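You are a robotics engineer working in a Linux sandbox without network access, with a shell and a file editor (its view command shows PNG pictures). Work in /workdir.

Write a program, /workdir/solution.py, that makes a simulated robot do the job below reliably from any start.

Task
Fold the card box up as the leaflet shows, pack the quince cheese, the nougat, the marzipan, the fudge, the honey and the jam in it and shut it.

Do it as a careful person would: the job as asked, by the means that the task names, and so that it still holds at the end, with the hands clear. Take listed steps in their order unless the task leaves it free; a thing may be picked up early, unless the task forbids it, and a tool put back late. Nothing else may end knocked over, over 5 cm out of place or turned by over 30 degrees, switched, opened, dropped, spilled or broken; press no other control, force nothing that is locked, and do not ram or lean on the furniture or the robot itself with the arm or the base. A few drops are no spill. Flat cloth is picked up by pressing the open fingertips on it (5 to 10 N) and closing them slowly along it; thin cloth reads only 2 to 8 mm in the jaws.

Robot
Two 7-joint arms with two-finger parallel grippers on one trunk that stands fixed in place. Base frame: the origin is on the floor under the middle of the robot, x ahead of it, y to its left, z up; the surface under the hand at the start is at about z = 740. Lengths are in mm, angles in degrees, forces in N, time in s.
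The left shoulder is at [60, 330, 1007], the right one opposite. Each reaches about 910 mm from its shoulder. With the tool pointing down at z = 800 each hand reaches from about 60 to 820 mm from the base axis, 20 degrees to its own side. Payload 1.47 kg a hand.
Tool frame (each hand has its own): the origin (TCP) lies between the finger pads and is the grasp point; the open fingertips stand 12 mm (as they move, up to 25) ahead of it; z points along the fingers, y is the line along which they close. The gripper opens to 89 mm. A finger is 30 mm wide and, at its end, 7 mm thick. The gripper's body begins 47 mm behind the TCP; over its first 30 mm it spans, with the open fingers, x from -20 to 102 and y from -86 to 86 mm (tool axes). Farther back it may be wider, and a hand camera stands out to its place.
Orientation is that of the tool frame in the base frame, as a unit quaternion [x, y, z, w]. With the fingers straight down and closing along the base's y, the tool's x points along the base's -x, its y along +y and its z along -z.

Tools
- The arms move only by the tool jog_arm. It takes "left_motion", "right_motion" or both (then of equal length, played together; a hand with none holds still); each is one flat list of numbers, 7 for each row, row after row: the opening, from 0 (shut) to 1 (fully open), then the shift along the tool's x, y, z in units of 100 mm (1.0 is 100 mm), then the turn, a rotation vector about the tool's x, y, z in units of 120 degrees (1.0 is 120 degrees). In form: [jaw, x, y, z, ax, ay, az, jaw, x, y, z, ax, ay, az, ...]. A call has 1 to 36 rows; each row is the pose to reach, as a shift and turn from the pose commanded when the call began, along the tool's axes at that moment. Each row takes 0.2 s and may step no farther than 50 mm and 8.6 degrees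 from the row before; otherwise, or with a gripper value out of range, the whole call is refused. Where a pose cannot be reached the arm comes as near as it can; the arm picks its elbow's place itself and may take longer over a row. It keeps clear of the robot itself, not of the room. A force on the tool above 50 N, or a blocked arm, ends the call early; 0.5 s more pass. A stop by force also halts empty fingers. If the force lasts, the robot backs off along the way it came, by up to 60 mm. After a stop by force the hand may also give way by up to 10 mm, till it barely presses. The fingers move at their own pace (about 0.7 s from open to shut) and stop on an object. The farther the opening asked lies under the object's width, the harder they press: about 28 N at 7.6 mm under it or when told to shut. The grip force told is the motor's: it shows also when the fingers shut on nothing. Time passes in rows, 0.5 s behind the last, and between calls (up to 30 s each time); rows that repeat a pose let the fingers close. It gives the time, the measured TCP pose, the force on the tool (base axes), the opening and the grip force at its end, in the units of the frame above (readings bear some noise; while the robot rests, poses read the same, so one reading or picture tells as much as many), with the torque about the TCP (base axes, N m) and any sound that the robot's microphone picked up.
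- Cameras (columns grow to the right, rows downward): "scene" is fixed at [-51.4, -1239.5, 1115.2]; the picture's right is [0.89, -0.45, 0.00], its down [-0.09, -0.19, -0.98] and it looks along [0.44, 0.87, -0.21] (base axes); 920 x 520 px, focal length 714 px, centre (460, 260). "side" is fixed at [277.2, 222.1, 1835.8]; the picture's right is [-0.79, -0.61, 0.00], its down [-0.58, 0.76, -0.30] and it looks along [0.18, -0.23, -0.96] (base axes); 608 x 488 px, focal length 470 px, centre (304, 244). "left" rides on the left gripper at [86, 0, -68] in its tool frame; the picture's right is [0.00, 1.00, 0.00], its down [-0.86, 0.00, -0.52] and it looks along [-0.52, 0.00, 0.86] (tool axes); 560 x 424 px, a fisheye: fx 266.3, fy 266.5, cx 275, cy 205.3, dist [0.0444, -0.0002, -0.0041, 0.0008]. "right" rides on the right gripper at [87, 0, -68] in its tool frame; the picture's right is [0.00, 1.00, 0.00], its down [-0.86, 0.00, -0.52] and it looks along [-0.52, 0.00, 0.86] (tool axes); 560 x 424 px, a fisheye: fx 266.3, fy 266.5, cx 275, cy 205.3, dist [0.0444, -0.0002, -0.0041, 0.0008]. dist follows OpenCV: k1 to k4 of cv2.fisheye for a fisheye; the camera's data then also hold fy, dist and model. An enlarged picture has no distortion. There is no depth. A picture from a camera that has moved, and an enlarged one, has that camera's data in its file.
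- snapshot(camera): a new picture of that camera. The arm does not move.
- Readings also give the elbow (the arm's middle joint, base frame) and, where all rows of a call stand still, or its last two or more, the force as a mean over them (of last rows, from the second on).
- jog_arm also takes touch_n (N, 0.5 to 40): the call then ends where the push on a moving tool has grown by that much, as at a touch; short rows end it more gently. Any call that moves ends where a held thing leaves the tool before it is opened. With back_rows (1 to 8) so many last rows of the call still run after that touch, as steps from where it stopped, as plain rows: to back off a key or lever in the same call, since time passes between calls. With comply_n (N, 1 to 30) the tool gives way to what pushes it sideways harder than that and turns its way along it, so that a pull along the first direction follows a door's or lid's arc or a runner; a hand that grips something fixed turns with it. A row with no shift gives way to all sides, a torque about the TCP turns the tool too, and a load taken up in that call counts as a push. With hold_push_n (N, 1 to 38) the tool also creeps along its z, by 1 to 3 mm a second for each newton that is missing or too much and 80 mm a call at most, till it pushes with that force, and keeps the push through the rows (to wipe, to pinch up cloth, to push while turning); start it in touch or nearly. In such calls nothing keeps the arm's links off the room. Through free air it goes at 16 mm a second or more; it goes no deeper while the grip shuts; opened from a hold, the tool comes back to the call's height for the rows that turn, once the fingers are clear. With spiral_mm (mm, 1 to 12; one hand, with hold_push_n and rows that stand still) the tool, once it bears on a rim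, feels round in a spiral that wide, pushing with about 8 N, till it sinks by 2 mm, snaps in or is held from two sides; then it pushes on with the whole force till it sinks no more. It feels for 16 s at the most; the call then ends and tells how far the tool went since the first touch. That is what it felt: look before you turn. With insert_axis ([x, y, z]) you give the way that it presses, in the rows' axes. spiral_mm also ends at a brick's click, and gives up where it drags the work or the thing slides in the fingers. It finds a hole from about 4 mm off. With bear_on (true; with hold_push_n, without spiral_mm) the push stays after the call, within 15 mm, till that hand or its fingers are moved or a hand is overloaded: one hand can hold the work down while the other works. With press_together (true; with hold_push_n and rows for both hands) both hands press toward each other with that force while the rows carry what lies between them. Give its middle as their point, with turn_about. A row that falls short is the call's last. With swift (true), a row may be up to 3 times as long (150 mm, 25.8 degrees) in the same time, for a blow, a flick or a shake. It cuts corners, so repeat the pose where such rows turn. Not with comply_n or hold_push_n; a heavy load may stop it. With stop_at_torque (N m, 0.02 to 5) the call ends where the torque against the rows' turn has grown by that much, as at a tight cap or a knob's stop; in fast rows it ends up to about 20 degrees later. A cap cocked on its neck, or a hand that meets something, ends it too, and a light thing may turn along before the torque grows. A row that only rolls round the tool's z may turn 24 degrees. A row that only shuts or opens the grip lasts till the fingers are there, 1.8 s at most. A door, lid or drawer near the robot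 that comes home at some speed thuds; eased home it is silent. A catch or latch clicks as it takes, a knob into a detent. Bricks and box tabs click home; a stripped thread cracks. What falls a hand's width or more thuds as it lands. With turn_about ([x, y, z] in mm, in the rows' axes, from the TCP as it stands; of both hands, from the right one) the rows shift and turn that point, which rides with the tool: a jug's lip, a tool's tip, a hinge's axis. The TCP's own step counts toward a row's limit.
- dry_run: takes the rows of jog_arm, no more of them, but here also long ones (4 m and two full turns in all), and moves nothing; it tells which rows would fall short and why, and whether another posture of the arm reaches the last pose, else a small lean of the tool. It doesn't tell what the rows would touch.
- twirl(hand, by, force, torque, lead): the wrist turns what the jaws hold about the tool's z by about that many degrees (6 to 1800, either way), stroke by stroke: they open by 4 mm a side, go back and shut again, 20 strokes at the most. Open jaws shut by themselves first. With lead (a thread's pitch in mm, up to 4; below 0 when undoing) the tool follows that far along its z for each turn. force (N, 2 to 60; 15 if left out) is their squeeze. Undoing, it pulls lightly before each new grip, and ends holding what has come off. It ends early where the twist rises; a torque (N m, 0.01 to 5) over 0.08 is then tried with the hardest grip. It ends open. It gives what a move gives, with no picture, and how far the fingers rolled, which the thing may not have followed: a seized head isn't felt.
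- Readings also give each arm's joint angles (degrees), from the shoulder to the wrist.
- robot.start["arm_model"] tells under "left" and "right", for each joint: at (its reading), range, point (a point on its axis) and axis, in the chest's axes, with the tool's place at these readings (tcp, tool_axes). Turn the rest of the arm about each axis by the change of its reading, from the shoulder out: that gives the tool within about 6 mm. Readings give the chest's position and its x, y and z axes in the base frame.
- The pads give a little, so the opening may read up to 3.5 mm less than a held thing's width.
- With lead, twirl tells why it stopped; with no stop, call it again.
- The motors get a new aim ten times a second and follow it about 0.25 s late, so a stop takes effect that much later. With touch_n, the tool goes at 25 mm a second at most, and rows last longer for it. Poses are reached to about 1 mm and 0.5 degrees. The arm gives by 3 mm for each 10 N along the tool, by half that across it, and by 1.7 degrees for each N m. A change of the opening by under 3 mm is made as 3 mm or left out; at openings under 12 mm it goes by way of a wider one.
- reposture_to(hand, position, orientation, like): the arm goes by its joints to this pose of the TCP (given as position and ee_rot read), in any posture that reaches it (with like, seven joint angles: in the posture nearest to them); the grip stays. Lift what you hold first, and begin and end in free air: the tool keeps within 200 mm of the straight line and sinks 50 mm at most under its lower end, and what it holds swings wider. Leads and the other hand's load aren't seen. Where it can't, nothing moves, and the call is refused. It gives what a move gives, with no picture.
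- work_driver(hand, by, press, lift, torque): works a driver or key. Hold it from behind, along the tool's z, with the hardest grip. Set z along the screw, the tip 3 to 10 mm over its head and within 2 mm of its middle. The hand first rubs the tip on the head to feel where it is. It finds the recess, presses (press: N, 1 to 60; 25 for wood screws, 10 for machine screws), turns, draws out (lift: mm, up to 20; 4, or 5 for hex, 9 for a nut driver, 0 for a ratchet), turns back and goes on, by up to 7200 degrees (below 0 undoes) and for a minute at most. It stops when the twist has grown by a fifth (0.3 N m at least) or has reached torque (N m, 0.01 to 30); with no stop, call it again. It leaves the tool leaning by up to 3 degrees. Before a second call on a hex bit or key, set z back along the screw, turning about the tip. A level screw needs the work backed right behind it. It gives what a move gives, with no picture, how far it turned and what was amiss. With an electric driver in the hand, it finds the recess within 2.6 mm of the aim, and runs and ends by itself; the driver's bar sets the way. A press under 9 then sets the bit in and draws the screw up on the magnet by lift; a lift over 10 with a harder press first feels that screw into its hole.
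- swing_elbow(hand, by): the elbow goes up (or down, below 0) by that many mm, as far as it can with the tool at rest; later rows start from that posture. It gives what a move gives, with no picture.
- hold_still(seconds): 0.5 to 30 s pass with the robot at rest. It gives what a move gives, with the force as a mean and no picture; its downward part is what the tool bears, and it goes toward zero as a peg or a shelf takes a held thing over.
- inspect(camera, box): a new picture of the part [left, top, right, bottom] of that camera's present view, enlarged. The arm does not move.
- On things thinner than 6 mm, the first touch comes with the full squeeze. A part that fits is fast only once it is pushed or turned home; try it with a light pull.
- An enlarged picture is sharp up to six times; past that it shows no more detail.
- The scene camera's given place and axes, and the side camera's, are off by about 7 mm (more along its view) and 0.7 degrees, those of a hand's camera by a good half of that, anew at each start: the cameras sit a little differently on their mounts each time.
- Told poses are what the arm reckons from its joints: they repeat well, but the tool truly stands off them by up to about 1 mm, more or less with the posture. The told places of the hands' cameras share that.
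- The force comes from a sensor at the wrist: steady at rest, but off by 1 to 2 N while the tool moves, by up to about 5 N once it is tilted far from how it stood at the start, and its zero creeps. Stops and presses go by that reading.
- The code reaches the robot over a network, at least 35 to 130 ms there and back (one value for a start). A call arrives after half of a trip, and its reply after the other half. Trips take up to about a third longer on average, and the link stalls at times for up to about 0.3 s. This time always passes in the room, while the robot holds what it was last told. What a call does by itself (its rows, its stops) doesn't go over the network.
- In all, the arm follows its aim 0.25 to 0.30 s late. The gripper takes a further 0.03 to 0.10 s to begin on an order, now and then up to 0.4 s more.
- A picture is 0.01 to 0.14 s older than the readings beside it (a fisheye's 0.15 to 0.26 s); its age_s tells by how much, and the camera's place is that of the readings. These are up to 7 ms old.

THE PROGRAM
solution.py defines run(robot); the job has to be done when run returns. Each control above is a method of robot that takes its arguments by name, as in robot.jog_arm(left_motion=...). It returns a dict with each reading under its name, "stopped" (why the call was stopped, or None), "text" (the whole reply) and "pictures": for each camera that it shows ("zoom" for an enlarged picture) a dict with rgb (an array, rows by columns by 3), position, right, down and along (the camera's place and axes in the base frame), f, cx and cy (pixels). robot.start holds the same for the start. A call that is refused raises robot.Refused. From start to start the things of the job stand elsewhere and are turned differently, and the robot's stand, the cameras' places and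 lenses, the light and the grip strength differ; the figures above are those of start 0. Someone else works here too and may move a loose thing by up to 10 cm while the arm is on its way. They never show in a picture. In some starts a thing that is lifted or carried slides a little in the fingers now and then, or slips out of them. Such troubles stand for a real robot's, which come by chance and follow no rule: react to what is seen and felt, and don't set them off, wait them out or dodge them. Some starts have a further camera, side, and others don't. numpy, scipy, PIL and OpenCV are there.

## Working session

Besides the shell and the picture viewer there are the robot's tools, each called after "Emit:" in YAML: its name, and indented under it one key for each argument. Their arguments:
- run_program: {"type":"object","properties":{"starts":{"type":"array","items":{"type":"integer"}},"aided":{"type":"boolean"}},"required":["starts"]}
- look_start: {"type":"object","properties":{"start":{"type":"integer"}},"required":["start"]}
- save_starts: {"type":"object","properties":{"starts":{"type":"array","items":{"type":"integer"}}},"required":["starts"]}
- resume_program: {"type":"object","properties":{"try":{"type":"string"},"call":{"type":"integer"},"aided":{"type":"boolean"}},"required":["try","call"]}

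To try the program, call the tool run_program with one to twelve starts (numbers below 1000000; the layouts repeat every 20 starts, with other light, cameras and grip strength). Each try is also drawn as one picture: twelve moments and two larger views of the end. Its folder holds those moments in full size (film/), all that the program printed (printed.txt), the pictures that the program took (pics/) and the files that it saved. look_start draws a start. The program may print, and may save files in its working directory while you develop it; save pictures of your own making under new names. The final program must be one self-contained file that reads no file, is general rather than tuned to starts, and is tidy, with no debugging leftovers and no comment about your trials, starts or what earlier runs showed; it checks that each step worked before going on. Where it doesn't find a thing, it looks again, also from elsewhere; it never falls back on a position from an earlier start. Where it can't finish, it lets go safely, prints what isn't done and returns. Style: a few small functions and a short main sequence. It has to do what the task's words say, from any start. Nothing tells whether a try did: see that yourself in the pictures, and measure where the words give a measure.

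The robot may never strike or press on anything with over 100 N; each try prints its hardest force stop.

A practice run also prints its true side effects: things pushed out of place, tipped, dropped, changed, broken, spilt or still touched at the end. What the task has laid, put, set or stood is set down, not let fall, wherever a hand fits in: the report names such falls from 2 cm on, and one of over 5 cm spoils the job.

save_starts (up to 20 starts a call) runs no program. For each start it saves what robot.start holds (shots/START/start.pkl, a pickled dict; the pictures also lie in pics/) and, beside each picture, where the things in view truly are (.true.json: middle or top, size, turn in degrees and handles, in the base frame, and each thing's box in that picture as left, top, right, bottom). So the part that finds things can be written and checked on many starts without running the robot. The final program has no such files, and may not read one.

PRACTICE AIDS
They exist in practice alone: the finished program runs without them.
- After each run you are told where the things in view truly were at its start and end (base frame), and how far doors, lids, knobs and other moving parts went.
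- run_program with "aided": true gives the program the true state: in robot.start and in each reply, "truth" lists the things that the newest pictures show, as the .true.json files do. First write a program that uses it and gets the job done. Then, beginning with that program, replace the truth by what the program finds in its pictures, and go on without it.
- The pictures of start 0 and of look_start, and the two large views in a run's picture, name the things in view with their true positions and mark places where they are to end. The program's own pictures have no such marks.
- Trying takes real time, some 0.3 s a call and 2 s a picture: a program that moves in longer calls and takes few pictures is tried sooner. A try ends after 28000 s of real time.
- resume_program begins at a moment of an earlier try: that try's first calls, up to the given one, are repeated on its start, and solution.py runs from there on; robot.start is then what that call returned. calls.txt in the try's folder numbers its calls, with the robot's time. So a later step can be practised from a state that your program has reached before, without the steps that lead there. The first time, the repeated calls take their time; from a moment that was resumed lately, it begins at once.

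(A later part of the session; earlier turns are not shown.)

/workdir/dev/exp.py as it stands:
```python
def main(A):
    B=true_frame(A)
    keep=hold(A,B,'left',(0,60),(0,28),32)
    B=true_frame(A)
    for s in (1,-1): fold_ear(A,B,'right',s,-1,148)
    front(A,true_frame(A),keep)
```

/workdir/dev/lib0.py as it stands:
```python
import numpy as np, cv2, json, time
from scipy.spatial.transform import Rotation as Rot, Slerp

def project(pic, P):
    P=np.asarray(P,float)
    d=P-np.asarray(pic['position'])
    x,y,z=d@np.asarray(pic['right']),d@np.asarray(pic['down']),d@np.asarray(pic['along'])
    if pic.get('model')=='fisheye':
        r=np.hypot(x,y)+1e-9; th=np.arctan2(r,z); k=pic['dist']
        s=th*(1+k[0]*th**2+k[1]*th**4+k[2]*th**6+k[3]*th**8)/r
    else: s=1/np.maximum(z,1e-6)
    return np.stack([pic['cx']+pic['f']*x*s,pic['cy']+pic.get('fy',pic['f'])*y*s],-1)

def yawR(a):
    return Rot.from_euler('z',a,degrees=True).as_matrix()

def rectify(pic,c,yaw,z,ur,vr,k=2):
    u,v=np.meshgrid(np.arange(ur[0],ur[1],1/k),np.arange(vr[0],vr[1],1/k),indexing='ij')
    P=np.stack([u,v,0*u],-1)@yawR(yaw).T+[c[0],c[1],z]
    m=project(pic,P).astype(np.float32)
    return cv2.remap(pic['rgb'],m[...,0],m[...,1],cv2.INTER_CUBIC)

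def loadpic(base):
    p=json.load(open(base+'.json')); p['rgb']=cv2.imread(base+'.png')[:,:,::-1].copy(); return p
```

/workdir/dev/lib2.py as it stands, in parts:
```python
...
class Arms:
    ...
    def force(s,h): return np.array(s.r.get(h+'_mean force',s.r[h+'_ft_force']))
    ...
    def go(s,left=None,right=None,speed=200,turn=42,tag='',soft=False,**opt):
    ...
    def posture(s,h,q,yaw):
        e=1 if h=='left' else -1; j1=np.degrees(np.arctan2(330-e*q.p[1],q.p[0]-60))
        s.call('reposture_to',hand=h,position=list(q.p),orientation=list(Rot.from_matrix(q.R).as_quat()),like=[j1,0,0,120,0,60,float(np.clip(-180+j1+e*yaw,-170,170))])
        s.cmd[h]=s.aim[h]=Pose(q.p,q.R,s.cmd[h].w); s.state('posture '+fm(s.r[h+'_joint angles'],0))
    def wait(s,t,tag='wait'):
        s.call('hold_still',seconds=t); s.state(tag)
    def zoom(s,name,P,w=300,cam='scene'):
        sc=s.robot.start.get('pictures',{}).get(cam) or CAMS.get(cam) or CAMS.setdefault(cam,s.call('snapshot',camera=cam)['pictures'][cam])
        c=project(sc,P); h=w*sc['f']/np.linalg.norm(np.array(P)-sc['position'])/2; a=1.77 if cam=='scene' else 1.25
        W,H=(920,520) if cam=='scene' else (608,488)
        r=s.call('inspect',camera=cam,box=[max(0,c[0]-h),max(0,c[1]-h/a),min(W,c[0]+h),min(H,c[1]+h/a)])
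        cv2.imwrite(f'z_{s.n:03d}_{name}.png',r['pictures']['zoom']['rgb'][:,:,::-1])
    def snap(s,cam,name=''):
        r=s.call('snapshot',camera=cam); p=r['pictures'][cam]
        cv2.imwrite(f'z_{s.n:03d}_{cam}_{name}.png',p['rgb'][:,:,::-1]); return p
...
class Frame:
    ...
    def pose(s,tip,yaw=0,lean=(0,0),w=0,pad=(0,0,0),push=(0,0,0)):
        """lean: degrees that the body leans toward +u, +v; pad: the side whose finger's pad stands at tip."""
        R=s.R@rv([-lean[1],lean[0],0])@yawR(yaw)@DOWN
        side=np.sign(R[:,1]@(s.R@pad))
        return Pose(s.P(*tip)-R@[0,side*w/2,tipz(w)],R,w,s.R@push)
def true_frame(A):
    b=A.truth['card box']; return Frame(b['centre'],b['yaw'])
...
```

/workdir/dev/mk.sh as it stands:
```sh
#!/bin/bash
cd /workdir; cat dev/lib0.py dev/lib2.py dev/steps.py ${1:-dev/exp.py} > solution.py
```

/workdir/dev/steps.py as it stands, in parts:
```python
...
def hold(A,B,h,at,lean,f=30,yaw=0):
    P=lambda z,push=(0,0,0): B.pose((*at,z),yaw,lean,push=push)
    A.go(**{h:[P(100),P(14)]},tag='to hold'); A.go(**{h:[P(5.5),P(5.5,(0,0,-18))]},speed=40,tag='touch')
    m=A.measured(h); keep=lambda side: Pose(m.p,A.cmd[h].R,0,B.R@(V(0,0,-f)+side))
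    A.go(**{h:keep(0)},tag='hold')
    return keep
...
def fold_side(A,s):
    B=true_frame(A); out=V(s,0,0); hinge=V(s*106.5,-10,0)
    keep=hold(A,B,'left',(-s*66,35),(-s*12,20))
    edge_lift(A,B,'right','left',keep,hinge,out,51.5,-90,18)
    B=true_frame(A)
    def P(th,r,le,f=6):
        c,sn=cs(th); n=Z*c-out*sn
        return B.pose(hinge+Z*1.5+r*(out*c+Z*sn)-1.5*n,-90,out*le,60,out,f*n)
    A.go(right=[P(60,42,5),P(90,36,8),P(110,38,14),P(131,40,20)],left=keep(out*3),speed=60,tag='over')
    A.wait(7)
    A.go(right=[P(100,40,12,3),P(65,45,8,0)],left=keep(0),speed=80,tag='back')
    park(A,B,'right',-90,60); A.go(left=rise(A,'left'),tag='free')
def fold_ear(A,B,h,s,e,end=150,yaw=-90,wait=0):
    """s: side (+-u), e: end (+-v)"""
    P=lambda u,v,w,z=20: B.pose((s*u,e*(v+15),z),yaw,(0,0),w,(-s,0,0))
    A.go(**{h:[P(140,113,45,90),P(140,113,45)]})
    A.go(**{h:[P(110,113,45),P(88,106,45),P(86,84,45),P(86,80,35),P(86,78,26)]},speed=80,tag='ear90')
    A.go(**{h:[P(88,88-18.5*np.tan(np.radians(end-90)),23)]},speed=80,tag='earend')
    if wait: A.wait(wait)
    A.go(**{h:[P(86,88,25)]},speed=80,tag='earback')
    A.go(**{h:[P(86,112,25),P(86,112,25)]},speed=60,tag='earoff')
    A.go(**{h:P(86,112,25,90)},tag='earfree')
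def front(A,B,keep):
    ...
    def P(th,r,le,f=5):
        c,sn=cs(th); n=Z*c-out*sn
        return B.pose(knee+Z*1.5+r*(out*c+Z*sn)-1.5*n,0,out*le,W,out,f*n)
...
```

```bash
cd /workdir; dev/rep
```

```text
#2 t57 touch | (420,18)y0 Ls=78 Rs=79 | L:F(1,-2,10)w0 R:w60 
#3 t58 hold | (420,18)y0 Ls=78 Rs=79 | L:F(-2,0,27)w0 R:w60 
#4 t61  | (420,18)y0 Ls=78 Rs=79 | L:F(-2,0,28)w0 R:w45 
#5 t63 ear90 | (420,18)y0 Ls=78 Rfe=116 Rs=86 | L:F(-2,1,28)w0 R:e(-1,-0,1)F(1,-2,-1)w26 
#6 t64 earend | (420,18)y0 Ls=78 Rfe=149 Rs=88 | L:F(-2,1,28)w0 R:e(-2,1,1)w22 
#7 t65 earback | (420,18)y0 Rfe=94 Rs=87 Ls~80 | L:F(-2,1,28)w0 R:w24 
#8 t66 earoff | (420,18)y0 Rfe=76 Rs=79 Ls~80 | L:F(-2,1,28)w0 R:e(-1,0,1)w24 
#9 t68 earfree | (420,18)y0 Ls=78 Rfe=76 Rs=79 | L:F(-1,0,27)w0 R:e(-2,0,1)w24 
#10 t70  | (420,18)y0 Ls=78 Rs=79 | L:F(-2,0,27)w0 R:w45 
#11 t72 ear90 | (420,18)y0 Lfe=114 Ls=84 Rs=79 | L:F(-2,0,28)w0 R:e(-2,-1,-1)F(-1,-1,-1)w26 
#12 t74 earend | (420,18)y0 Lfe=148 Ls=86 Rs=79 | L:F(-2,0,28)w0 R:w22 
#13 t76 earback | (420,18)y0 Lfe=90 Ls=81 Rs~78 | L:F(-1,1,28)w0 R:e(-1,-1,-1)w25 
#14 t77 earoff | (420,18)y0 Lfe=78 Ls=78 Rs~78 | L:F(-1,1,28)w0 R:e(-1,-1,-1)w25 
#15 t78 earfree | (420,18)y0 Lfe=78 Ls=78 Rs=79 | L:F(-2,1,28)w0 R:w25 
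#16 t82 to edge | (420,18)y0 Lfe=78 Rfe=76 Rs~78 Ls~80 | L:F(-2,0,28)w0 R:w86 
#17 t84 load | (420,18)y0 Lfe=78 Rfe=76 Rs~78 Ls~80 | L:F(-2,12,28)w0 R:e(0,2,-1)F(2,-18,0)w89 
#18 t87 lift | (420,18)y0 iw=18 Lfe=78 Rfe=76 wt=28 Rs~78 Ls~80 | L:F(-2,7,27)w0 R:F(1,-11,5)w89 
#19 t88 knee90 | (420,18)y0 iw=83 Lfe=78 Rfe=76 wt=22 Rs~78 Ls~80 | L:F(-3,5,30)w0 R:e(-0,2,1)F(0,-2,3)w87 
#20 t89 over | (420,18)y0 fw=4 iw=109 Lfe=78 Rfe=76 wt=25 Rs~75 Ls~80 | L:F(-2,5,29)w0 R:F(1,-3,2)w87 
#23 t94 wait | (420,18)y0 fw=4 iw=110 Lfe=78 Rfe=76 wt=25 Rs~75 Ls~80 | L:F(-3,5,29)w0 R:F(1,-3,2)w87 
#24 t95 back | (420,18)y0 iw=63 Lfe=78 Rfe=76 wt=11 Rs~75 Ls~80 | L:F(-2,1,28)w0 R:w86 
#25 t96 to edge | (420,18)y0 iw=66 Lfe=78 Rfe=76 wt=12 Rs~75 Ls~80 | L:F(-2,0,28)w0 R:w86 
#26 t98 load | (420,18)y0 iw=76 Lfe=78 Rfe=76 wt=13 Rs~75 Ls~80 | L:F(-1,12,28)w0 R:F(2,-20,2)w89 
#27 t100 lift | (420,18)y0 fw=43 iw=63 Lfe=78 Rfe=76 wt=14 Rs~75 Ls~80 | L:F(-2,7,27)w0 R:F(1,-9,4)w89 
#29 t102 up | (420,18)y0 fw=84 iw=63 Lfe=88 Rfe=88 wt=11 Rs~73 Ls~78 | L:F(-2,7,27)w0 R:e(-0,1,1)F(1,-4,2)w87 
#30 t104 lean | (420,18)y0 fw=85 iw=63 Lfe=88 Rfe=88 wt=11 Rs~73 Ls~78 | L:F(-2,8,28)w0 R:e(-0,2,1)F(-1,-3,-0)w87 
#31 t105 close | (420,18)y0 fw=86 iw=60 Lfe=88 Rfe=88 wt=9 Rs~73 Ls~78 | L:F(-2,7,27)w0 R:e(-0,1,2)F(0,-2,1)w68 
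#33 t106 150 | (420,18)y0 fw=84 iw=60 Lfe=88 Rfe=88 wt=9 Rs~73 Ls~78 | L:F(-2,6,26)w0 R:F(0,-2,-2)w55 
#34 t107 165 | (420,18)y0 fw=87 iw=68 Lfe=90 Rfe=90 wt=8 Rs~73 Ls~78 | L:F(-1,7,26)w0 R:e(-1,2,2)F(0,-1,5)w49 
#35 t108 180 | (420,18)y0 fw=88 iw=78 Lfe=91 Rfe=91 wt=6 Rs~73 Ls~78 | L:F(-1,6,26)w0 R:e(-1,3,5)F(-4,0,14)w46 
#37 t110 195 | (420,18)y0 fw=91 iw=88 Lfe=94 Rfe=94 wt=3 Rs~75 Ls~80 | L:F(-1,6,26)w0 R:e(-1,7,7)F(-6,2,22)w43 
#38 t111 220 | (420,18)y0 fw=91 iw=90 Lfe=96 Rfe=96 wt=6 Rs~75 Ls~82 | L:F(-0,5,24)w0 R:e(-1,10,14)F(-11,-1,39)w42 
#40 t112 250 | (422,20)y0 fw=91 iw=92 Lfe=95 Rfe=95 wt=9 Rs~80 Ls~80 | L:e(1,0,1)F(-3,5,11)w0 R:e(2,11,26)F(1,-6,10)w35 stopped in row 2 (right hand): the force on the tool passed 
ABORT 250
/workdir/runs/031_start11 6
```

View /workdir/tmp/m.png

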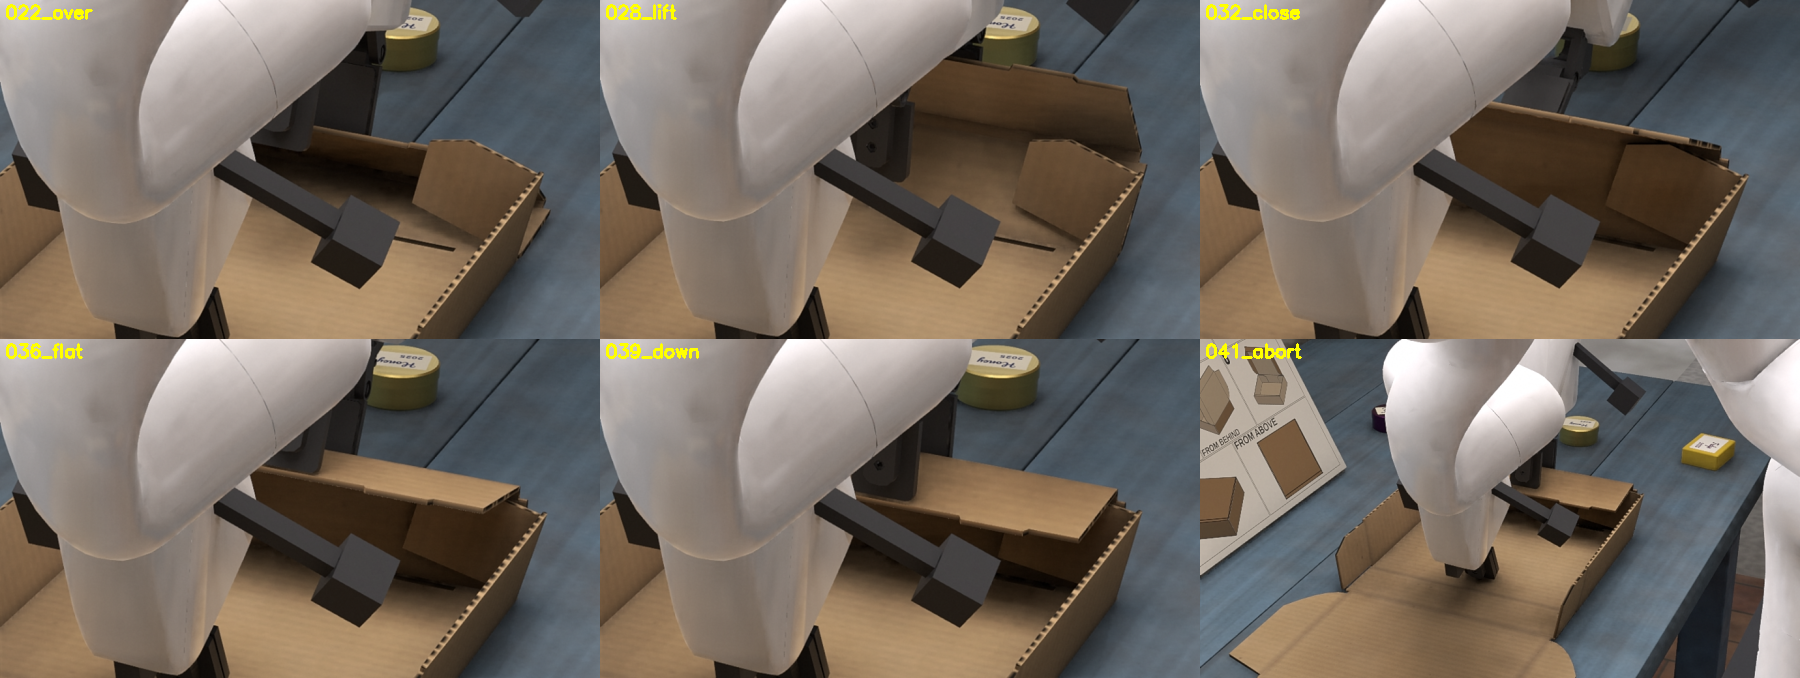

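```bash
cd /workdir; ls runs/014_start10 | head; python3 - <<'E'
s=open('dev/steps.py').read()
s=s.replace("""    A.wait(7)
    A.go(right=[P(100,40,12,3)""","""    A.go(right=P(140,42,14,16),left=keep(out*5),speed=40,tag='over2')
    A.go(right=P(147,42,12,28),left=keep(out*8),speed=40,tag='over3'); A.zoom('over',B.P(s*80,-80,20))
    A.wait(7)
    A.go(right=[P(130,42,14,5),P(105,40,12,3)""").replace("P(65,45,8,0)],left=keep(0),speed=80,tag='back')\n    park","P(75,45,8,0)],left=keep(0),speed=80,tag='back')\n    park")
s=s.replace("[P(140,113,45,90),P(140,113,45)]","[P(146,113,45,90),P(146,113,45)]")
open('dev/steps.py','w').write(s)
open('dev/exp.py','w').write('''def main(A):
    B=true_frame(A)
    A.posture('right',B.pose((0,-250,150),-90),-90); A.posture('left',B.pose((0,150,150),0),0)
    for s in (1,-1): fold_side(A,s)
    B=true_frame(A)
    keep=hold(A,B,'left',(0,60),(0,28),32)
    B=true_frame(A)
    for s in (1,-1): fold_ear(A,B,'right',s,-1,148)
    front(A,true_frame(A),keep)
''')
E
dev/mk.sh; python3 dev/fake.py 11
```

```text
calls.txt
film
film.png
full.txt
log.txt
pics
printed.txt
res.txt
solution.py
z_021_top.png
over3: clearance 32 L.body R.link
over: clearance 31 L.cam R.body
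over2: clearance 24 L.cam R.body
over3: clearance 18 L.cam R.cam
back: clearance 26 L.cam R.body
time 108.40000000000006
```

Emit:
run_program:
  starts: [11]
  aided: true

```text
start 11: the program ran to its end; ended at 78 s after 41 calls; force stops 1, the hardest at 50 N; side effects: sweets box is still touched; sweets box left front ear is still touched; picture: runs/032_start11/film.png
truly, at the start (base frame, mm): card box middle [422.0, 18.0, 741.0], turned -1.0 degrees; quince cheese middle [314.0, 449.0, 750.0], turned 50.0 degrees; card box inside top [422.0, 19.0, 743.0], turned -1.0 degrees; nougat middle [455.0, 439.0, 749.0], turned 58.0 degrees; marzipan middle [617.0, 451.0, 749.0], turned -80.0 degrees; fudge middle [296.0, -303.0, 750.0], turned 82.0 degrees; honey middle [452.0, -295.0, 751.0], turned 9.0 degrees; jam middle [675.0, -236.0, 751.0], turned -145.0 degrees; card box inner wall middle [419.0, -157.0, 741.0], turned to -0.0 degrees (shut 90.0, open 0.0); card box wall top middle [420.0, -129.0, 741.0], turned to -0.0 degrees (shut 90.0, open 0.0); card box front wall middle [420.0, -100.0, 741.0], turned to -0.0 degrees (shut 90.0, open 0.0); card box lid middle [426.0, 247.0, 741.0], turned to 0.0 degrees (shut 90.0, open 0.0); card box back wall middle [424.0, 135.0, 741.0], turned to -0.0 degrees (shut 90.0, open 0.0); card box right front ear middle [552.0, -102.0, 741.0], turned to -0.0 degrees (shut 90.0, open 0.0); card box left lid wing middle [304.0, 252.0, 741.0], turned to 0.0 degrees (shut 90.0, open 0.0); card box right lid wing middle [548.0, 248.0, 741.0], turned to 0.0 degrees (shut 90.0, open 0.0)
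truly, at the end (base frame, mm): card box middle [420.0, 18.0, 742.0], turned 0.0 degrees; quince cheese middle [314.0, 449.0, 750.0], turned 50.0 degrees; card box inside top [420.0, 19.0, 743.0], turned 0.0 degrees; nougat middle [455.0, 439.0, 749.0], turned 58.0 degrees; marzipan middle [617.0, 451.0, 749.0], turned -80.0 degrees; fudge middle [296.0, -303.0, 750.0], turned 82.0 degrees; honey middle [452.0, -295.0, 751.0], turned 9.0 degrees; jam middle [675.0, -236.0, 751.0], turned -145.0 degrees; card box back wall middle [420.0, 135.0, 742.0], turned to -0.0 degrees (shut 90.0, open 0.0); card box left front ear middle [296.0, -96.0, 765.0], turned to -28.6 degrees (shut 90.0, open 0.0); card box right side middle [528.0, 17.0, 767.0], turned to 86.4 degrees (shut 90.0, open 0.0); card box left side middle [310.0, 18.0, 767.0], turned to 81.7 degrees (shut 90.0, open 0.0); card box left back ear middle [293.0, 129.0, 764.0], turned to -35.2 degrees (shut 90.0, open 0.0); card box right back ear middle [547.0, 127.0, 766.0], turned to -42.3 degrees (shut 90.0, open 0.0); card box lid middle [420.0, 247.0, 741.0], turned to 0.0 degrees (shut 90.0, open 0.0); card box front wall middle [420.0, -100.0, 742.0], turned to 0.1 degrees (shut 90.0, open 0.0)
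truly, parts that move: card box inner wall turns from 90 (shut) to 0 (open) degrees: -0 at the start, -0 to -0 on the way, -0 at the end; card box wall top turns from 90 (shut) to 0 (open) degrees: -0 at the start, -0 to -0 on the way, 0 at the end; card box front wall turns from 90 (shut) to 0 (open) degrees: -0 at the start, -0 to 0.1 on the way, 0.1 at the end; card box lid turns from 90 (shut) to 0 (open) degrees: 0 at the start, 0 to 0 on the way, 0 at the end; card box back wall turns from 90 (shut) to 0 (open) degrees: -0 at the start, -0 to -0 on the way, -0 at the end; card box right front ear turns from 90 (shut) to 0 (open) degrees: -0 at the start, -76 to 149.2 on the way, 75.2 at the end; card box left lid wing turns from 90 (shut) to 0 (open) degrees: 0 at the start, 0 to 0 on the way, 0 at the end; card box right lid wing turns from 90 (shut) to 0 (open) degrees: 0 at the start, 0 to 0 on the way, 0 at the end
```

```bash
cd /workdir; dev/rep
```

```text
#1 t2 posture (22,-15,-7,142,-2,53,-72) | (422,18)y-1  | L:w89 R:w89 
#2 t3 posture (39,-10,-15,137,-3,53,-154) | (422,18)y-1  Rs~0 Ls~0 | L:w89 R:w89 
#4 t7 touch | (422,17)y-1  | L:F(-3,4,25)w0 R:w89 
#5 t8 hold | (422,17)y-1  | L:F(-3,4,36)w0 R:w89 
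#6 t11 to edge | (422,17)y-1  | L:F(-3,4,36)w0 R:w60 
#7 t13 load | (422,17)y-1  | L:F(-12,4,37)w0 R:e(-3,-0,-0)F(14,-2,2)w63 
#8 t15 lift | (422,17)y-1 Rs=46 | L:F(-10,5,40)w0 R:F(10,-2,3)w62 
#9 t17 over | (422,17)y-1 Rs=134 | L:F(-9,5,41)w0 R:e(-3,1,-1)F(2,1,4)w61 
#10 t18 over2 | (422,17)y-1 Rbe=-13 Rfe=-13 Rs=142 | L:F(-8,4,38)w0 R:e(-3,1,-2)F(7,-1,10)w62 
#11 t19 over3 | (422,17)y-1 Rbe=-34 Rfe=-34 Rs=149 | L:F(-11,4,40)w0 R:e(-4,1,-4)F(11,1,16)w64 
#13 t27 wait | (422,17)y-1 Rbe=-76 Rfe=-76 Rs=160 | L:F(-11,4,39)w0 R:e(-9,0,-9)F(6,1,12)w62 
#14 t29 back | (422,17)y-1 Rbe=-42 Rfe=-42 Rs=95 | L:F(-2,4,36)w0 R:w60 
#15 t32 park | (423,16)y-1 Rs=94 | L:F(-2,4,36)w0 R:w60 
#16 t34 free | (420,17)y-1 Rs=94 | L:w0 R:w60 
#18 t38 touch | (420,17)y-1 Rbe=-42 Rfe=-42 Rs=94 | L:F(-3,0,18)w0 R:w60 
#19 t38 hold | (420,17)y-1 Rbe=-42 Rfe=-42 Rs=94 | L:F(-3,2,27)w0 R:w60 
#20 t41 to edge | (420,17)y-1 Rbe=-42 Rfe=-42 Rs=94 | L:F(-3,1,26)w0 R:w60 
#21 t43 load | (421,17)y-1 Rbe=-42 Rfe=-42 Rs=94 | L:F(8,1,26)w0 R:e(4,-1,-0)F(-14,-1,3)w63 
#22 t45 lift | (423,16)y0 Ls=42 Rbe=-42 Rfe=-42 Rs=94 | L:F(4,2,26)w0 R:e(0,-2,-2)F(-10,-3,3)w62 
#23 t47 over | (423,16)y0 Ls=133 Rbe=-42 Rs=94 | L:F(1,1,27)w0 R:e(2,0,-0)F(-2,1,3)w61 
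#24 t48 over2 | (423,16)y0 Lbe=-12 Lfe=-12 Ls=141 Rbe=-42 Rs=94 | L:F(2,1,26)w0 R:e(2,0,-2)F(-7,2,9)w62 
#25 t49 over3 | (423,16)y0 Lbe=-30 Lfe=-30 Ls=148 Rbe=-42 Rs=94 | L:F(8,-0,24)w0 R:e(-1,0,-5)F(-13,3,14)w64 
#27 t57 wait | (422,15)y0 Lbe=-66 Lfe=-66 Ls=157 Rbe=-42 Rs=94 | L:F(7,0,24)w0 R:e(5,-2,-7)F(-4,5,7)w62 
#28 t59 back | (422,15)y0 Lbe=-35 Lfe=-35 Ls=92 Rbe=-42 Rfe=-42 Rs=94 | L:F(-3,2,27)w0 R:w60 
#29 t61 park | (422,15)y0 Ls=92 Rbe=-42 Rfe=-42 Rs=94 | L:F(-3,3,28)w0 R:w60 
#30 t62 free | (420,17)y0 Ls=92 Rbe=-42 Rfe=-42 Rs=94 | L:w0 R:w60 
#32 t65 touch | (420,17)y0 Lbe=-35 Ls=92 Rbe=-42 Rs=94 | L:e(-1,-0,-1)F(-2,-0,13)w0 R:w60 
#33 t66 hold | (420,17)y0 Lbe=-35 Ls=92 Rbe=-42 Rs=94 | L:F(-2,1,30)w0 R:w60 
#34 t69  | (420,17)y0 Lbe=-35 Ls=92 Rbe=-42 Rfe=-24 Rs=83 | L:F(-1,1,29)w0 R:e(-1,0,-4)F(-0,-0,-2)w45 
#35 t71 ear90 | (420,17)y0 Lbe=-35 Ls=92 Rbe=-42 Rfe=121 Rs=88 | L:F(-1,2,30)w0 R:w26 
#36 t72 earend | (420,17)y0 Lbe=-35 Ls=92 Rbe=-42 Rfe=149 Rs=88 | L:F(-1,1,30)w0 R:w23 
#37 t74 earback | (420,17)y0 Lbe=-35 Ls=92 Rfe=92 Rs=86 | L:F(-1,2,31)w0 R:w26 
#38 t75 earoff | (420,17)y0 Lbe=-35 Ls=92 Rfe=75 Rs=86 | L:F(-1,2,30)w0 R:w26 
#39 t76 earfree | (420,17)y0 Lbe=-35 Ls=92 Rbe=-42 Rfe=75 Rs=86 | L:F(-1,2,30)w0 R:w26 
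#40 t78  | (420,18)y0 Lbe=-35 Lfe=-28 Ls=82 Rbe=-42 Rs=86 | L:F(-1,2,4)w0 R:e(-1,-0,18)F(-1,0,3)w46 stopped in row 9 (right hand): the force on the tool passed 
ABORT 
/workdir/runs/032_start11 3
```

View /workdir/tmp/m.png

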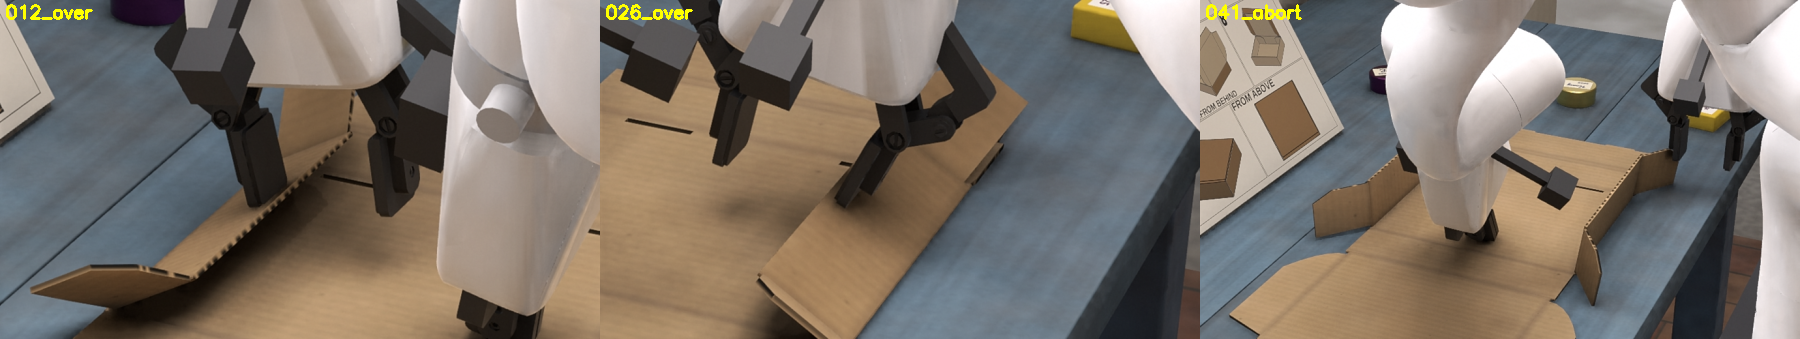

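```bash
cd /workdir; sed -i 's/\[P(146,113,45,90),P(146,113,45)\]/[P(166,113,20,90),P(166,113,20)]/; s/A.go(\*\*{h:\[P(110,113,45),P(88,106,45)/A.go(**{h:[P(135,113,25),P(110,113,45),P(88,106,45)/' dev/steps.py
cat > dev/exp.py <<'E'
def main(A):
    B=true_frame(A)
    keep=hold(A,B,'left',(0,60),(0,28),32)
    B=true_frame(A)
    for s in (1,-1): fold_ear(A,B,'right',s,-1,148)
    front(A,true_frame(A),keep)
E
dev/mk.sh
```

```text
(no output)
```

Emit:
resume_program:
  try: "032_start11"
  call: 30
  aided: true

```text
start 11: the program ran to its end; ended at 73 s after 9 calls; force stops 1, the hardest at 50 N; side effects: sweets box is still touched; sweets box right front ear is still touched; picture: runs/033_start11/film.png
truly, at the start (base frame, mm): card box middle [422.0, 18.0, 741.0], turned -1.0 degrees; quince cheese middle [314.0, 449.0, 750.0], turned 50.0 degrees; card box inside top [422.0, 19.0, 743.0], turned -1.0 degrees; nougat middle [455.0, 439.0, 749.0], turned 58.0 degrees; marzipan middle [617.0, 451.0, 749.0], turned -80.0 degrees; fudge middle [296.0, -303.0, 750.0], turned 82.0 degrees; honey middle [452.0, -295.0, 751.0], turned 9.0 degrees; jam middle [675.0, -236.0, 751.0], turned -145.0 degrees; card box inner wall middle [419.0, -157.0, 741.0], turned to -0.0 degrees (shut 90.0, open 0.0); card box wall top middle [420.0, -129.0, 741.0], turned to -0.0 degrees (shut 90.0, open 0.0); card box front wall middle [420.0, -100.0, 741.0], turned to -0.0 degrees (shut 90.0, open 0.0); card box lid middle [426.0, 247.0, 741.0], turned to 0.0 degrees (shut 90.0, open 0.0); card box back wall middle [424.0, 135.0, 741.0], turned to -0.0 degrees (shut 90.0, open 0.0); card box right front ear middle [552.0, -102.0, 741.0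], turned to -0.0 degrees (shut 90.0, open 0.0); card box left lid wing middle [304.0, 252.0, 741.0], turned to 0.0 degrees (shut 90.0, open 0.0); card box right lid wing middle [548.0, 248.0, 741.0], turned to 0.0 degrees (shut 90.0, open 0.0)
truly, at the end (base frame, mm): card box middle [417.0, 21.0, 742.0], turned 0.0 degrees; quince cheese middle [314.0, 449.0, 750.0], turned 50.0 degrees; card box inside top [417.0, 23.0, 743.0], turned 0.0 degrees; nougat middle [455.0, 439.0, 749.0], turned 58.0 degrees; marzipan middle [617.0, 451.0, 749.0], turned -80.0 degrees; fudge middle [296.0, -303.0, 750.0], turned 82.0 degrees; honey middle [452.0, -295.0, 751.0], turned 9.0 degrees; jam middle [675.0, -236.0, 751.0], turned -145.0 degrees; card box right front ear middle [507.0, -97.0, 762.0], turned to 0.6 degrees (shut 90.0, open 0.0); card box back wall middle [417.0, 138.0, 742.0], turned to 0.0 degrees (shut 90.0, open 0.0); card box right side middle [507.0, 21.0, 762.0], turned to 127.7 degrees (shut 90.0, open 0.0); card box right back ear middle [523.0, 130.0, 773.0], turned to -42.1 degrees (shut 90.0, open 0.0); card box front wall middle [416.0, -96.0, 741.0], turned to -0.0 degrees (shut 90.0, open 0.0); card box wall top middle [416.0, -125.0, 742.0], turned to 0.2 degrees (shut 90.0, open 0.0); card box left side middle [311.0, 21.0, 767.0], turned to 92.3 degrees (shut 90.0, open 0.0); card box left back ear middle [295.0, 133.0, 768.0], turned to -35.4 degrees (shut 90.0, open 0.0)
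truly, parts that move: card box inner wall turns from 90 (shut) to 0 (open) degrees: -0 at the start, -0 to -0 on the way, -0 at the end; card box wall top turns from 90 (shut) to 0 (open) degrees: -0 at the start, -0 to 5.7 on the way, 0.2 at the end; card box front wall turns from 90 (shut) to 0 (open) degrees: -0 at the start, -11.4 to 0.1 on the way, -0 at the end; card box lid turns from 90 (shut) to 0 (open) degrees: 0 at the start, 0 to 0 on the way, -0 at the end; card box back wall turns from 90 (shut) to 0 (open) degrees: -0 at the start, -0 to 2.6 on the way, 0 at the end; card box right front ear turns from 90 (shut) to 0 (open) degrees: -0 at the start, -76 to 26.3 on the way, 0.6 at the end; card box left lid wing turns from 90 (shut) to 0 (open) degrees: 0 at the start, 0 to 0 on the way, 0 at the end; card box right lid wing turns from 90 (shut) to 0 (open) degrees: 0 at the start, 0 to 0 on the way, 0 at the end
```

```bash
cd /workdir; dev/rep
```

```text
#2 t65 touch | (420,17)y0 Lbe=-35 Ls=92 Rbe=-42 Rs=94 | L:e(-1,-1,-1)F(-1,-2,13)w0 R:w60 
#3 t66 hold | (420,17)y0 Lbe=-35 Ls=92 Rbe=-42 Rs=94 | L:F(-1,1,29)w0 R:w60 
#4 t68  | (420,17)y0 Lbe=-35 Ls=92 Rbe=-42 Rfe=-42 Rs=94 | L:F(-1,2,29)w0 R:w20 
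#5 t71 ear90 | (420,18)y0 TILT3 bw=3 fw=-11 Lbe=-35 Ls=92 Rbe=-42 Rfe=26 Rs=115 wt=6 | L:F(-3,4,34)w0 R:e(6,-9,3)F(7,-11,3)w26 
#6 t72 earend | (421,21)y1 TILT2 bw=2 fw=-10 Lbe=-35 Ls=92 Rbe=-42 Rfe=20 Rs=120 wt=5 | L:e(0,3,1)F(-4,9,35)w0 R:e(6,-15,3)F(6,-20,5)w24 
#7 t73 earback | (417,21)y0 Lbe=-35 Ls=92 Rbe=-42 Rs=125 | L:e(0,2,1)F(-1,1,2)w0 R:e(3,12,3)F(2,0,2)w26 stopped in row 2 (left hand): the force on the tool passed i
ABORT earback
/workdir/runs/033_start11 1
```

View /workdir/tmp/m.png

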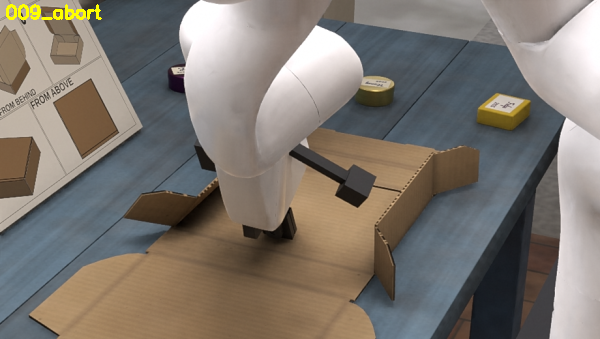

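```bash
cd /workdir; python3 - <<'E'
s=open('dev/steps.py').read()
s=s.replace("""    A.go(right=P(140,42,14,16),left=keep(out*5),speed=40,tag='over2')
    A.go(right=P(147,42,12,28),left=keep(out*8),speed=40,tag='over3'); A.zoom('over',B.P(s*80,-80,20))
    A.wait(7)""","""    A.go(right=[P(140,42,16,14),P(147,42,14,14)],left=keep(out*5),speed=40,tag='over2')
    A.wait(2); A.go(right=P(147,42,14,9),tag='ease'); A.wait(5)""")
i=s.index("    A.go(**{h:[P(166"); j=s.index("    A.go(**{h:[P(88,88-18.5")
s=s[:i]+"""    A.go(**{h:[P(156,128,20,90),P(156,128,20,6)]})
    A.go(**{h:[P(120,131,25,6),P(100,128,35,6)]},speed=80,tag='ear30')
    A.go(**{h:[P(84,115,45,6),P(78,100,50,8),P(82,86,48,14),P(86,80,35),P(86,78,26)]},speed=80,tag='ear90')
"""+s[j:]
open('dev/steps.py','w').write(s)
open('dev/exp.py','w').write('''def main(A):
    B=true_frame(A)
    A.posture('right',B.pose((0,-250,150),-90),-90); A.posture('left',B.pose((0,150,150),0),0)
    for s in (1,-1): fold_side(A,s)
    B=true_frame(A)
    keep=hold(A,B,'left',(0,60),(0,28),32)
    B=true_frame(A)
    for s in (1,-1): fold_ear(A,B,'right',s,-1,148)
    front(A,true_frame(A),keep)
''')
E
dev/mk.sh; python3 dev/fake.py 11
```

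```text
over2: clearance 34 L.body R.link
ease: clearance 34 L.body R.link
over: clearance 31 L.cam R.body
over2: clearance 21 L.cam R.cam
ease: clearance 21 L.cam R.cam
back: clearance 26 L.cam R.body
time 110.80000000000004
```

Emit:
run_program:
  starts: [11]
  aided: true

```text
start 11: the program ran to its end; ended at 83 s after 44 calls; force stops 1, the hardest at 50 N; side effects: sweets box is still touched; sweets box left front ear is still touched; picture: runs/034_start11/film.png
truly, at the start (base frame, mm): card box middle [422.0, 18.0, 741.0], turned -1.0 degrees; quince cheese middle [314.0, 449.0, 750.0], turned 50.0 degrees; card box inside top [422.0, 19.0, 743.0], turned -1.0 degrees; nougat middle [455.0, 439.0, 749.0], turned 58.0 degrees; marzipan middle [617.0, 451.0, 749.0], turned -80.0 degrees; fudge middle [296.0, -303.0, 750.0], turned 82.0 degrees; honey middle [452.0, -295.0, 751.0], turned 9.0 degrees; jam middle [675.0, -236.0, 751.0], turned -145.0 degrees; card box inner wall middle [419.0, -157.0, 741.0], turned to -0.0 degrees (shut 90.0, open 0.0); card box wall top middle [420.0, -129.0, 741.0], turned to -0.0 degrees (shut 90.0, open 0.0); card box front wall middle [420.0, -100.0, 741.0], turned to -0.0 degrees (shut 90.0, open 0.0); card box lid middle [426.0, 247.0, 741.0], turned to 0.0 degrees (shut 90.0, open 0.0); card box back wall middle [424.0, 135.0, 741.0], turned to -0.0 degrees (shut 90.0, open 0.0); card box right front ear middle [552.0, -102.0, 741.0], turned to -0.0 degrees (shut 90.0, open 0.0); card box left lid wing middle [304.0, 252.0, 741.0], turned to 0.0 degrees (shut 90.0, open 0.0); card box right lid wing middle [548.0, 248.0, 741.0], turned to 0.0 degrees (shut 90.0, open 0.0)
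truly, at the end (base frame, mm): card box middle [422.0, 19.0, 741.0], turned 0.0 degrees; quince cheese middle [314.0, 449.0, 750.0], turned 50.0 degrees; card box inside top [422.0, 20.0, 743.0], turned 0.0 degrees; nougat middle [455.0, 439.0, 749.0], turned 58.0 degrees; marzipan middle [617.0, 451.0, 749.0], turned -80.0 degrees; fudge middle [296.0, -303.0, 750.0], turned 82.0 degrees; honey middle [452.0, -295.0, 751.0], turned 9.0 degrees; jam middle [675.0, -236.0, 751.0], turned -145.0 degrees; card box left front ear middle [335.0, -91.0, 767.0], turned to 42.1 degrees (shut 90.0, open 0.0); card box back wall middle [422.0, 136.0, 741.0], turned to -0.0 degrees (shut 90.0, open 0.0); card box wall top middle [422.0, -128.0, 742.0], turned to 1.3 degrees (shut 90.0, open 0.0); card box front wall middle [422.0, -99.0, 742.0], turned to 0.6 degrees (shut 90.0, open 0.0); card box left back ear middle [309.0, 135.0, 767.0], turned to -12.7 degrees (shut 90.0, open 0.0); card box inner wall middle [422.0, -156.0, 743.0], turned to -0.0 degrees (shut 90.0, open 0.0); card box right back ear middle [537.0, 135.0, 766.0], turned to -12.8 degrees (shut 90.0, open 0.0); card box left side middle [315.0, 19.0, 767.0], turned to 89.0 degrees (shut 90.0, open 0.0)
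truly, parts that move: card box inner wall turns from 90 (shut) to 0 (open) degrees: -0 at the start, -0 to -0 on the way, -0 at the end; card box wall top turns from 90 (shut) to 0 (open) degrees: -0 at the start, -0 to 1.3 on the way, 1.3 at the end; card box front wall turns from 90 (shut) to 0 (open) degrees: -0 at the start, -0 to 0.6 on the way, 0.6 at the end; card box lid turns from 90 (shut) to 0 (open) degrees: 0 at the start, 0 to 0 on the way, -0 at the end; card box back wall turns from 90 (shut) to 0 (open) degrees: -0 at the start, -0 to -0 on the way, -0 at the end; card box right front ear turns from 90 (shut) to 0 (open) degrees: -0 at the start, -27.9 to 149.7 on the way, 78.5 at the end; card box left lid wing turns from 90 (shut) to 0 (open) degrees: 0 at the start, 0 to 0 on the way, 0 at the end; card box right lid wing turns from 90 (shut) to 0 (open) degrees: 0 at the start, 0 to 0 on the way, 0 at the end
```

```bash
cd /workdir; dev/rep
```

```text
#1 t2 posture (22,-15,-7,142,-2,53,-72) | (422,18)y-1  | L:w89 R:w89 
#2 t3 posture (39,-10,-15,137,-3,53,-154) | (422,18)y-1  Rs~0 Ls~0 | L:w89 R:w89 
#4 t7 touch | (422,17)y-1  | L:F(-3,4,25)w0 R:w89 
#5 t8 hold | (422,17)y-1  | L:F(-3,4,36)w0 R:w89 
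#6 t11 to edge | (422,17)y-1  | L:F(-3,4,36)w0 R:w60 
#7 t13 load | (422,17)y-1  | L:F(-12,4,37)w0 R:e(-3,-0,-0)F(14,-2,2)w63 
#8 t15 lift | (422,17)y-1 Rs=46 | L:F(-10,5,40)w0 R:F(10,-2,3)w62 
#9 t17 over | (422,17)y-1 Rs=134 | L:F(-8,5,41)w0 R:e(-3,1,-1)F(2,0,4)w61 
#10 t18 over2 | (422,17)y-1 Rbe=-16 Rfe=-16 Rs=143 | L:F(-9,5,38)w0 R:F(8,-0,10)w63 
#11 t21 wait | (422,17)y-1 Rbe=-28 Rfe=-28 Rs=147 | L:F(-9,5,38)w0 R:e(-2,0,-1)F(7,-0,9)w62 
#12 t22 ease | (422,17)y-1 Rbe=-28 Rfe=-28 Rs=146 | L:F(-9,5,38)w0 R:e(-2,0,-0)F(4,0,7)w62 
#13 t27 wait | (422,17)y-1 Rbe=-28 Rfe=-28 Rs=146 | L:F(-9,5,38)w0 R:F(4,-0,7)w62 
#14 t29 back | (422,17)y-1 Rbe=-13 Rfe=-13 Rs=86 | L:F(-4,4,38)w0 R:w60 
#15 t32 park | (422,17)y-1 Rs=86 | L:F(-3,4,36)w0 R:w60 
#16 t34 free | (420,18)y-1 Rfe=-13 Rs=86 | L:w0 R:w60 
#18 t37 touch | (420,18)y-1 Rbe=-13 Rfe=-13 Rs=86 | L:F(-4,0,18)w0 R:w60 
#19 t38 hold | (421,18)y-1 Rbe=-13 Rfe=-13 Rs=86 | L:F(-3,1,28)w0 R:w60 
#20 t41 to edge | (421,17)y-1 Rbe=-13 Rfe=-13 Rs=86 | L:F(-2,1,28)w0 R:w60 
#21 t43 load | (421,17)y-1 Rbe=-13 Rfe=-13 Rs=86 | L:F(7,1,26)w0 R:e(4,0,0)F(-14,0,2)w63 
#22 t45 lift | (423,16)y0 Ls=42 Rbe=-13 Rfe=-13 Rs=86 | L:F(5,0,25)w0 R:e(0,-2,-2)F(-10,-4,2)w62 
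#23 t47 over | (423,16)y0 Ls=132 Rbe=-13 Rs=86 | L:F(1,1,27)w0 R:e(2,0,1)F(-2,1,3)w61 
#24 t48 over2 | (423,16)y0 Lbe=-18 Lfe=-18 Ls=144 Rbe=-13 Rs=86 | L:F(4,-0,25)w0 R:e(-2,1,-2)F(-11,-0,11)w64 
#25 t50 wait | (423,16)y0 Lbe=-28 Lfe=-28 Ls=147 Rbe=-13 Rs=86 | L:F(4,-0,25)w0 R:e(1,1,-2)F(-7,1,9)w62 
#26 t51 ease | (423,16)y0 Lbe=-28 Lfe=-28 Ls=146 Rbe=-13 Rs=86 | L:F(4,-0,25)w0 R:F(-5,1,7)w62 
#27 t57 wait | (423,16)y0 Lbe=-28 Lfe=-28 Ls=146 Rbe=-13 Rs=86 | L:F(4,0,25)w0 R:F(-5,1,7)w62 
#28 t58 back | (423,16)y0 Lbe=-13 Lfe=-13 Ls=87 Rbe=-13 Rfe=-13 Rs=86 | L:F(-0,1,26)w0 R:w60 
#29 t61 park | (423,16)y0 Ls=87 Rbe=-13 Rfe=-13 Rs=86 | L:F(0,1,25)w0 R:w60 
#30 t62 free | (420,18)y0 Ls=86 Rbe=-13 Rfe=-13 Rs=86 | L:w0 R:w60 
#32 t65 touch | (420,18)y0 Lbe=-13 Ls=86 Rbe=-13 Rs=86 | L:e(-0,-0,-2)F(-1,-2,14)w0 R:w60 
#33 t66 hold | (420,18)y0 Lbe=-13 Ls=86 Rbe=-13 Rs=86 | L:F(-2,1,31)w0 R:w60 
#34 t68  | (420,18)y0 Lbe=-13 Ls=86 Rbe=-13 Rfe=-13 Rs=86 | L:F(-2,1,30)w0 R:w19 
#35 t70 ear30 | (420,18)y0 Lbe=-13 Rbe=-13 Rfe=23 Rs=94 | L:F(-2,1,30)w0 R:F(0,-1,2)w35 
#36 t72 ear90 | (420,18)y0 Lbe=-13 Ls=86 Rbe=-13 Rfe=119 Rs=84 | L:F(-2,1,30)w0 R:F(1,-2,-0)w26 
#37 t73 earend | (420,18)y0 Lbe=-13 Ls=86 Rbe=-13 Rfe=150 Rs=86 | L:F(-2,1,31)w0 R:w22 
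#38 t75 earback | (420,18)y0 Lbe=-13 Ls=86 Rbe=-13 Rfe=94 Rs=85 | L:F(-2,1,30)w0 R:w26 
#39 t76 earoff | (420,18)y0 Lbe=-13 Rbe=-13 Rfe=78 Rs=85 | L:F(-2,1,30)w0 R:w26 
#40 t77 earfree | (420,18)y0 Lbe=-13 Ls=86 Rbe=-13 Rfe=78 Rs=85 | L:F(-2,1,30)w0 R:w26 
#41 t80  | (420,18)y0 Lbe=-13 Lfe=-13 Ls=86 Rbe=-13 Rs=85 | L:F(-2,1,30)w0 R:w19 
#42 t81 ear30 | (420,18)y0 Lbe=-13 Lfe=25 Ls=94 Rbe=-13 | L:F(-2,1,30)w0 R:F(-1,-0,1)w35 
#43 t83 ear90 | (422,19)y0 Lbe=-13 Lfe=42 Ls=89 Rbe=-13 | L:e(1,1,1)F(-0,3,5)w0 R:e(-12,-41,-14)w50 stopped in row 4 (left hand): the force on the tool passed i
ABORT ear90
/workdir/runs/034_start11 1
```

View /workdir/tmp/m.png

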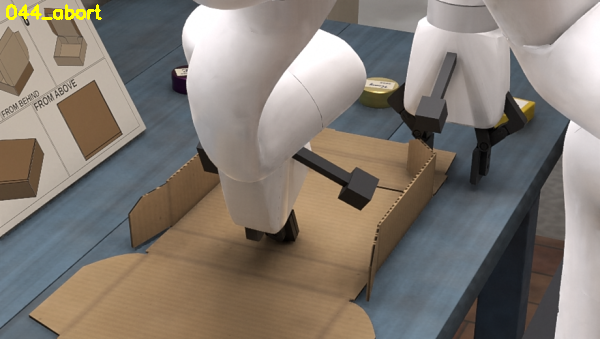

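```bash
cd /workdir; cat > dev/exp.py <<'E'
def main(A):
    B=true_frame(A); s=-1; e=-1
    P=lambda u,v,w,z=20: B.pose((s*u,e*(v+15),z),-90,(0,0),w,(-s,0,0))
    for q in [(92,122,40,6),(84,115,45,6),(81,108,48,7),(78,100,50,8),(79,96,50,9.5),(80,92,50,11),(81,89,49,12.5),(82,86,48,14)]:
        A.go(right=P(*q),speed=80,tag=str(q))
        if np.linalg.norm(A.force('right'))>6: break
    A.snap('right'); A.zoom('jam',B.P(-70,-90,20),200)
E
dev/mk.sh
```

```text
(no output)
```

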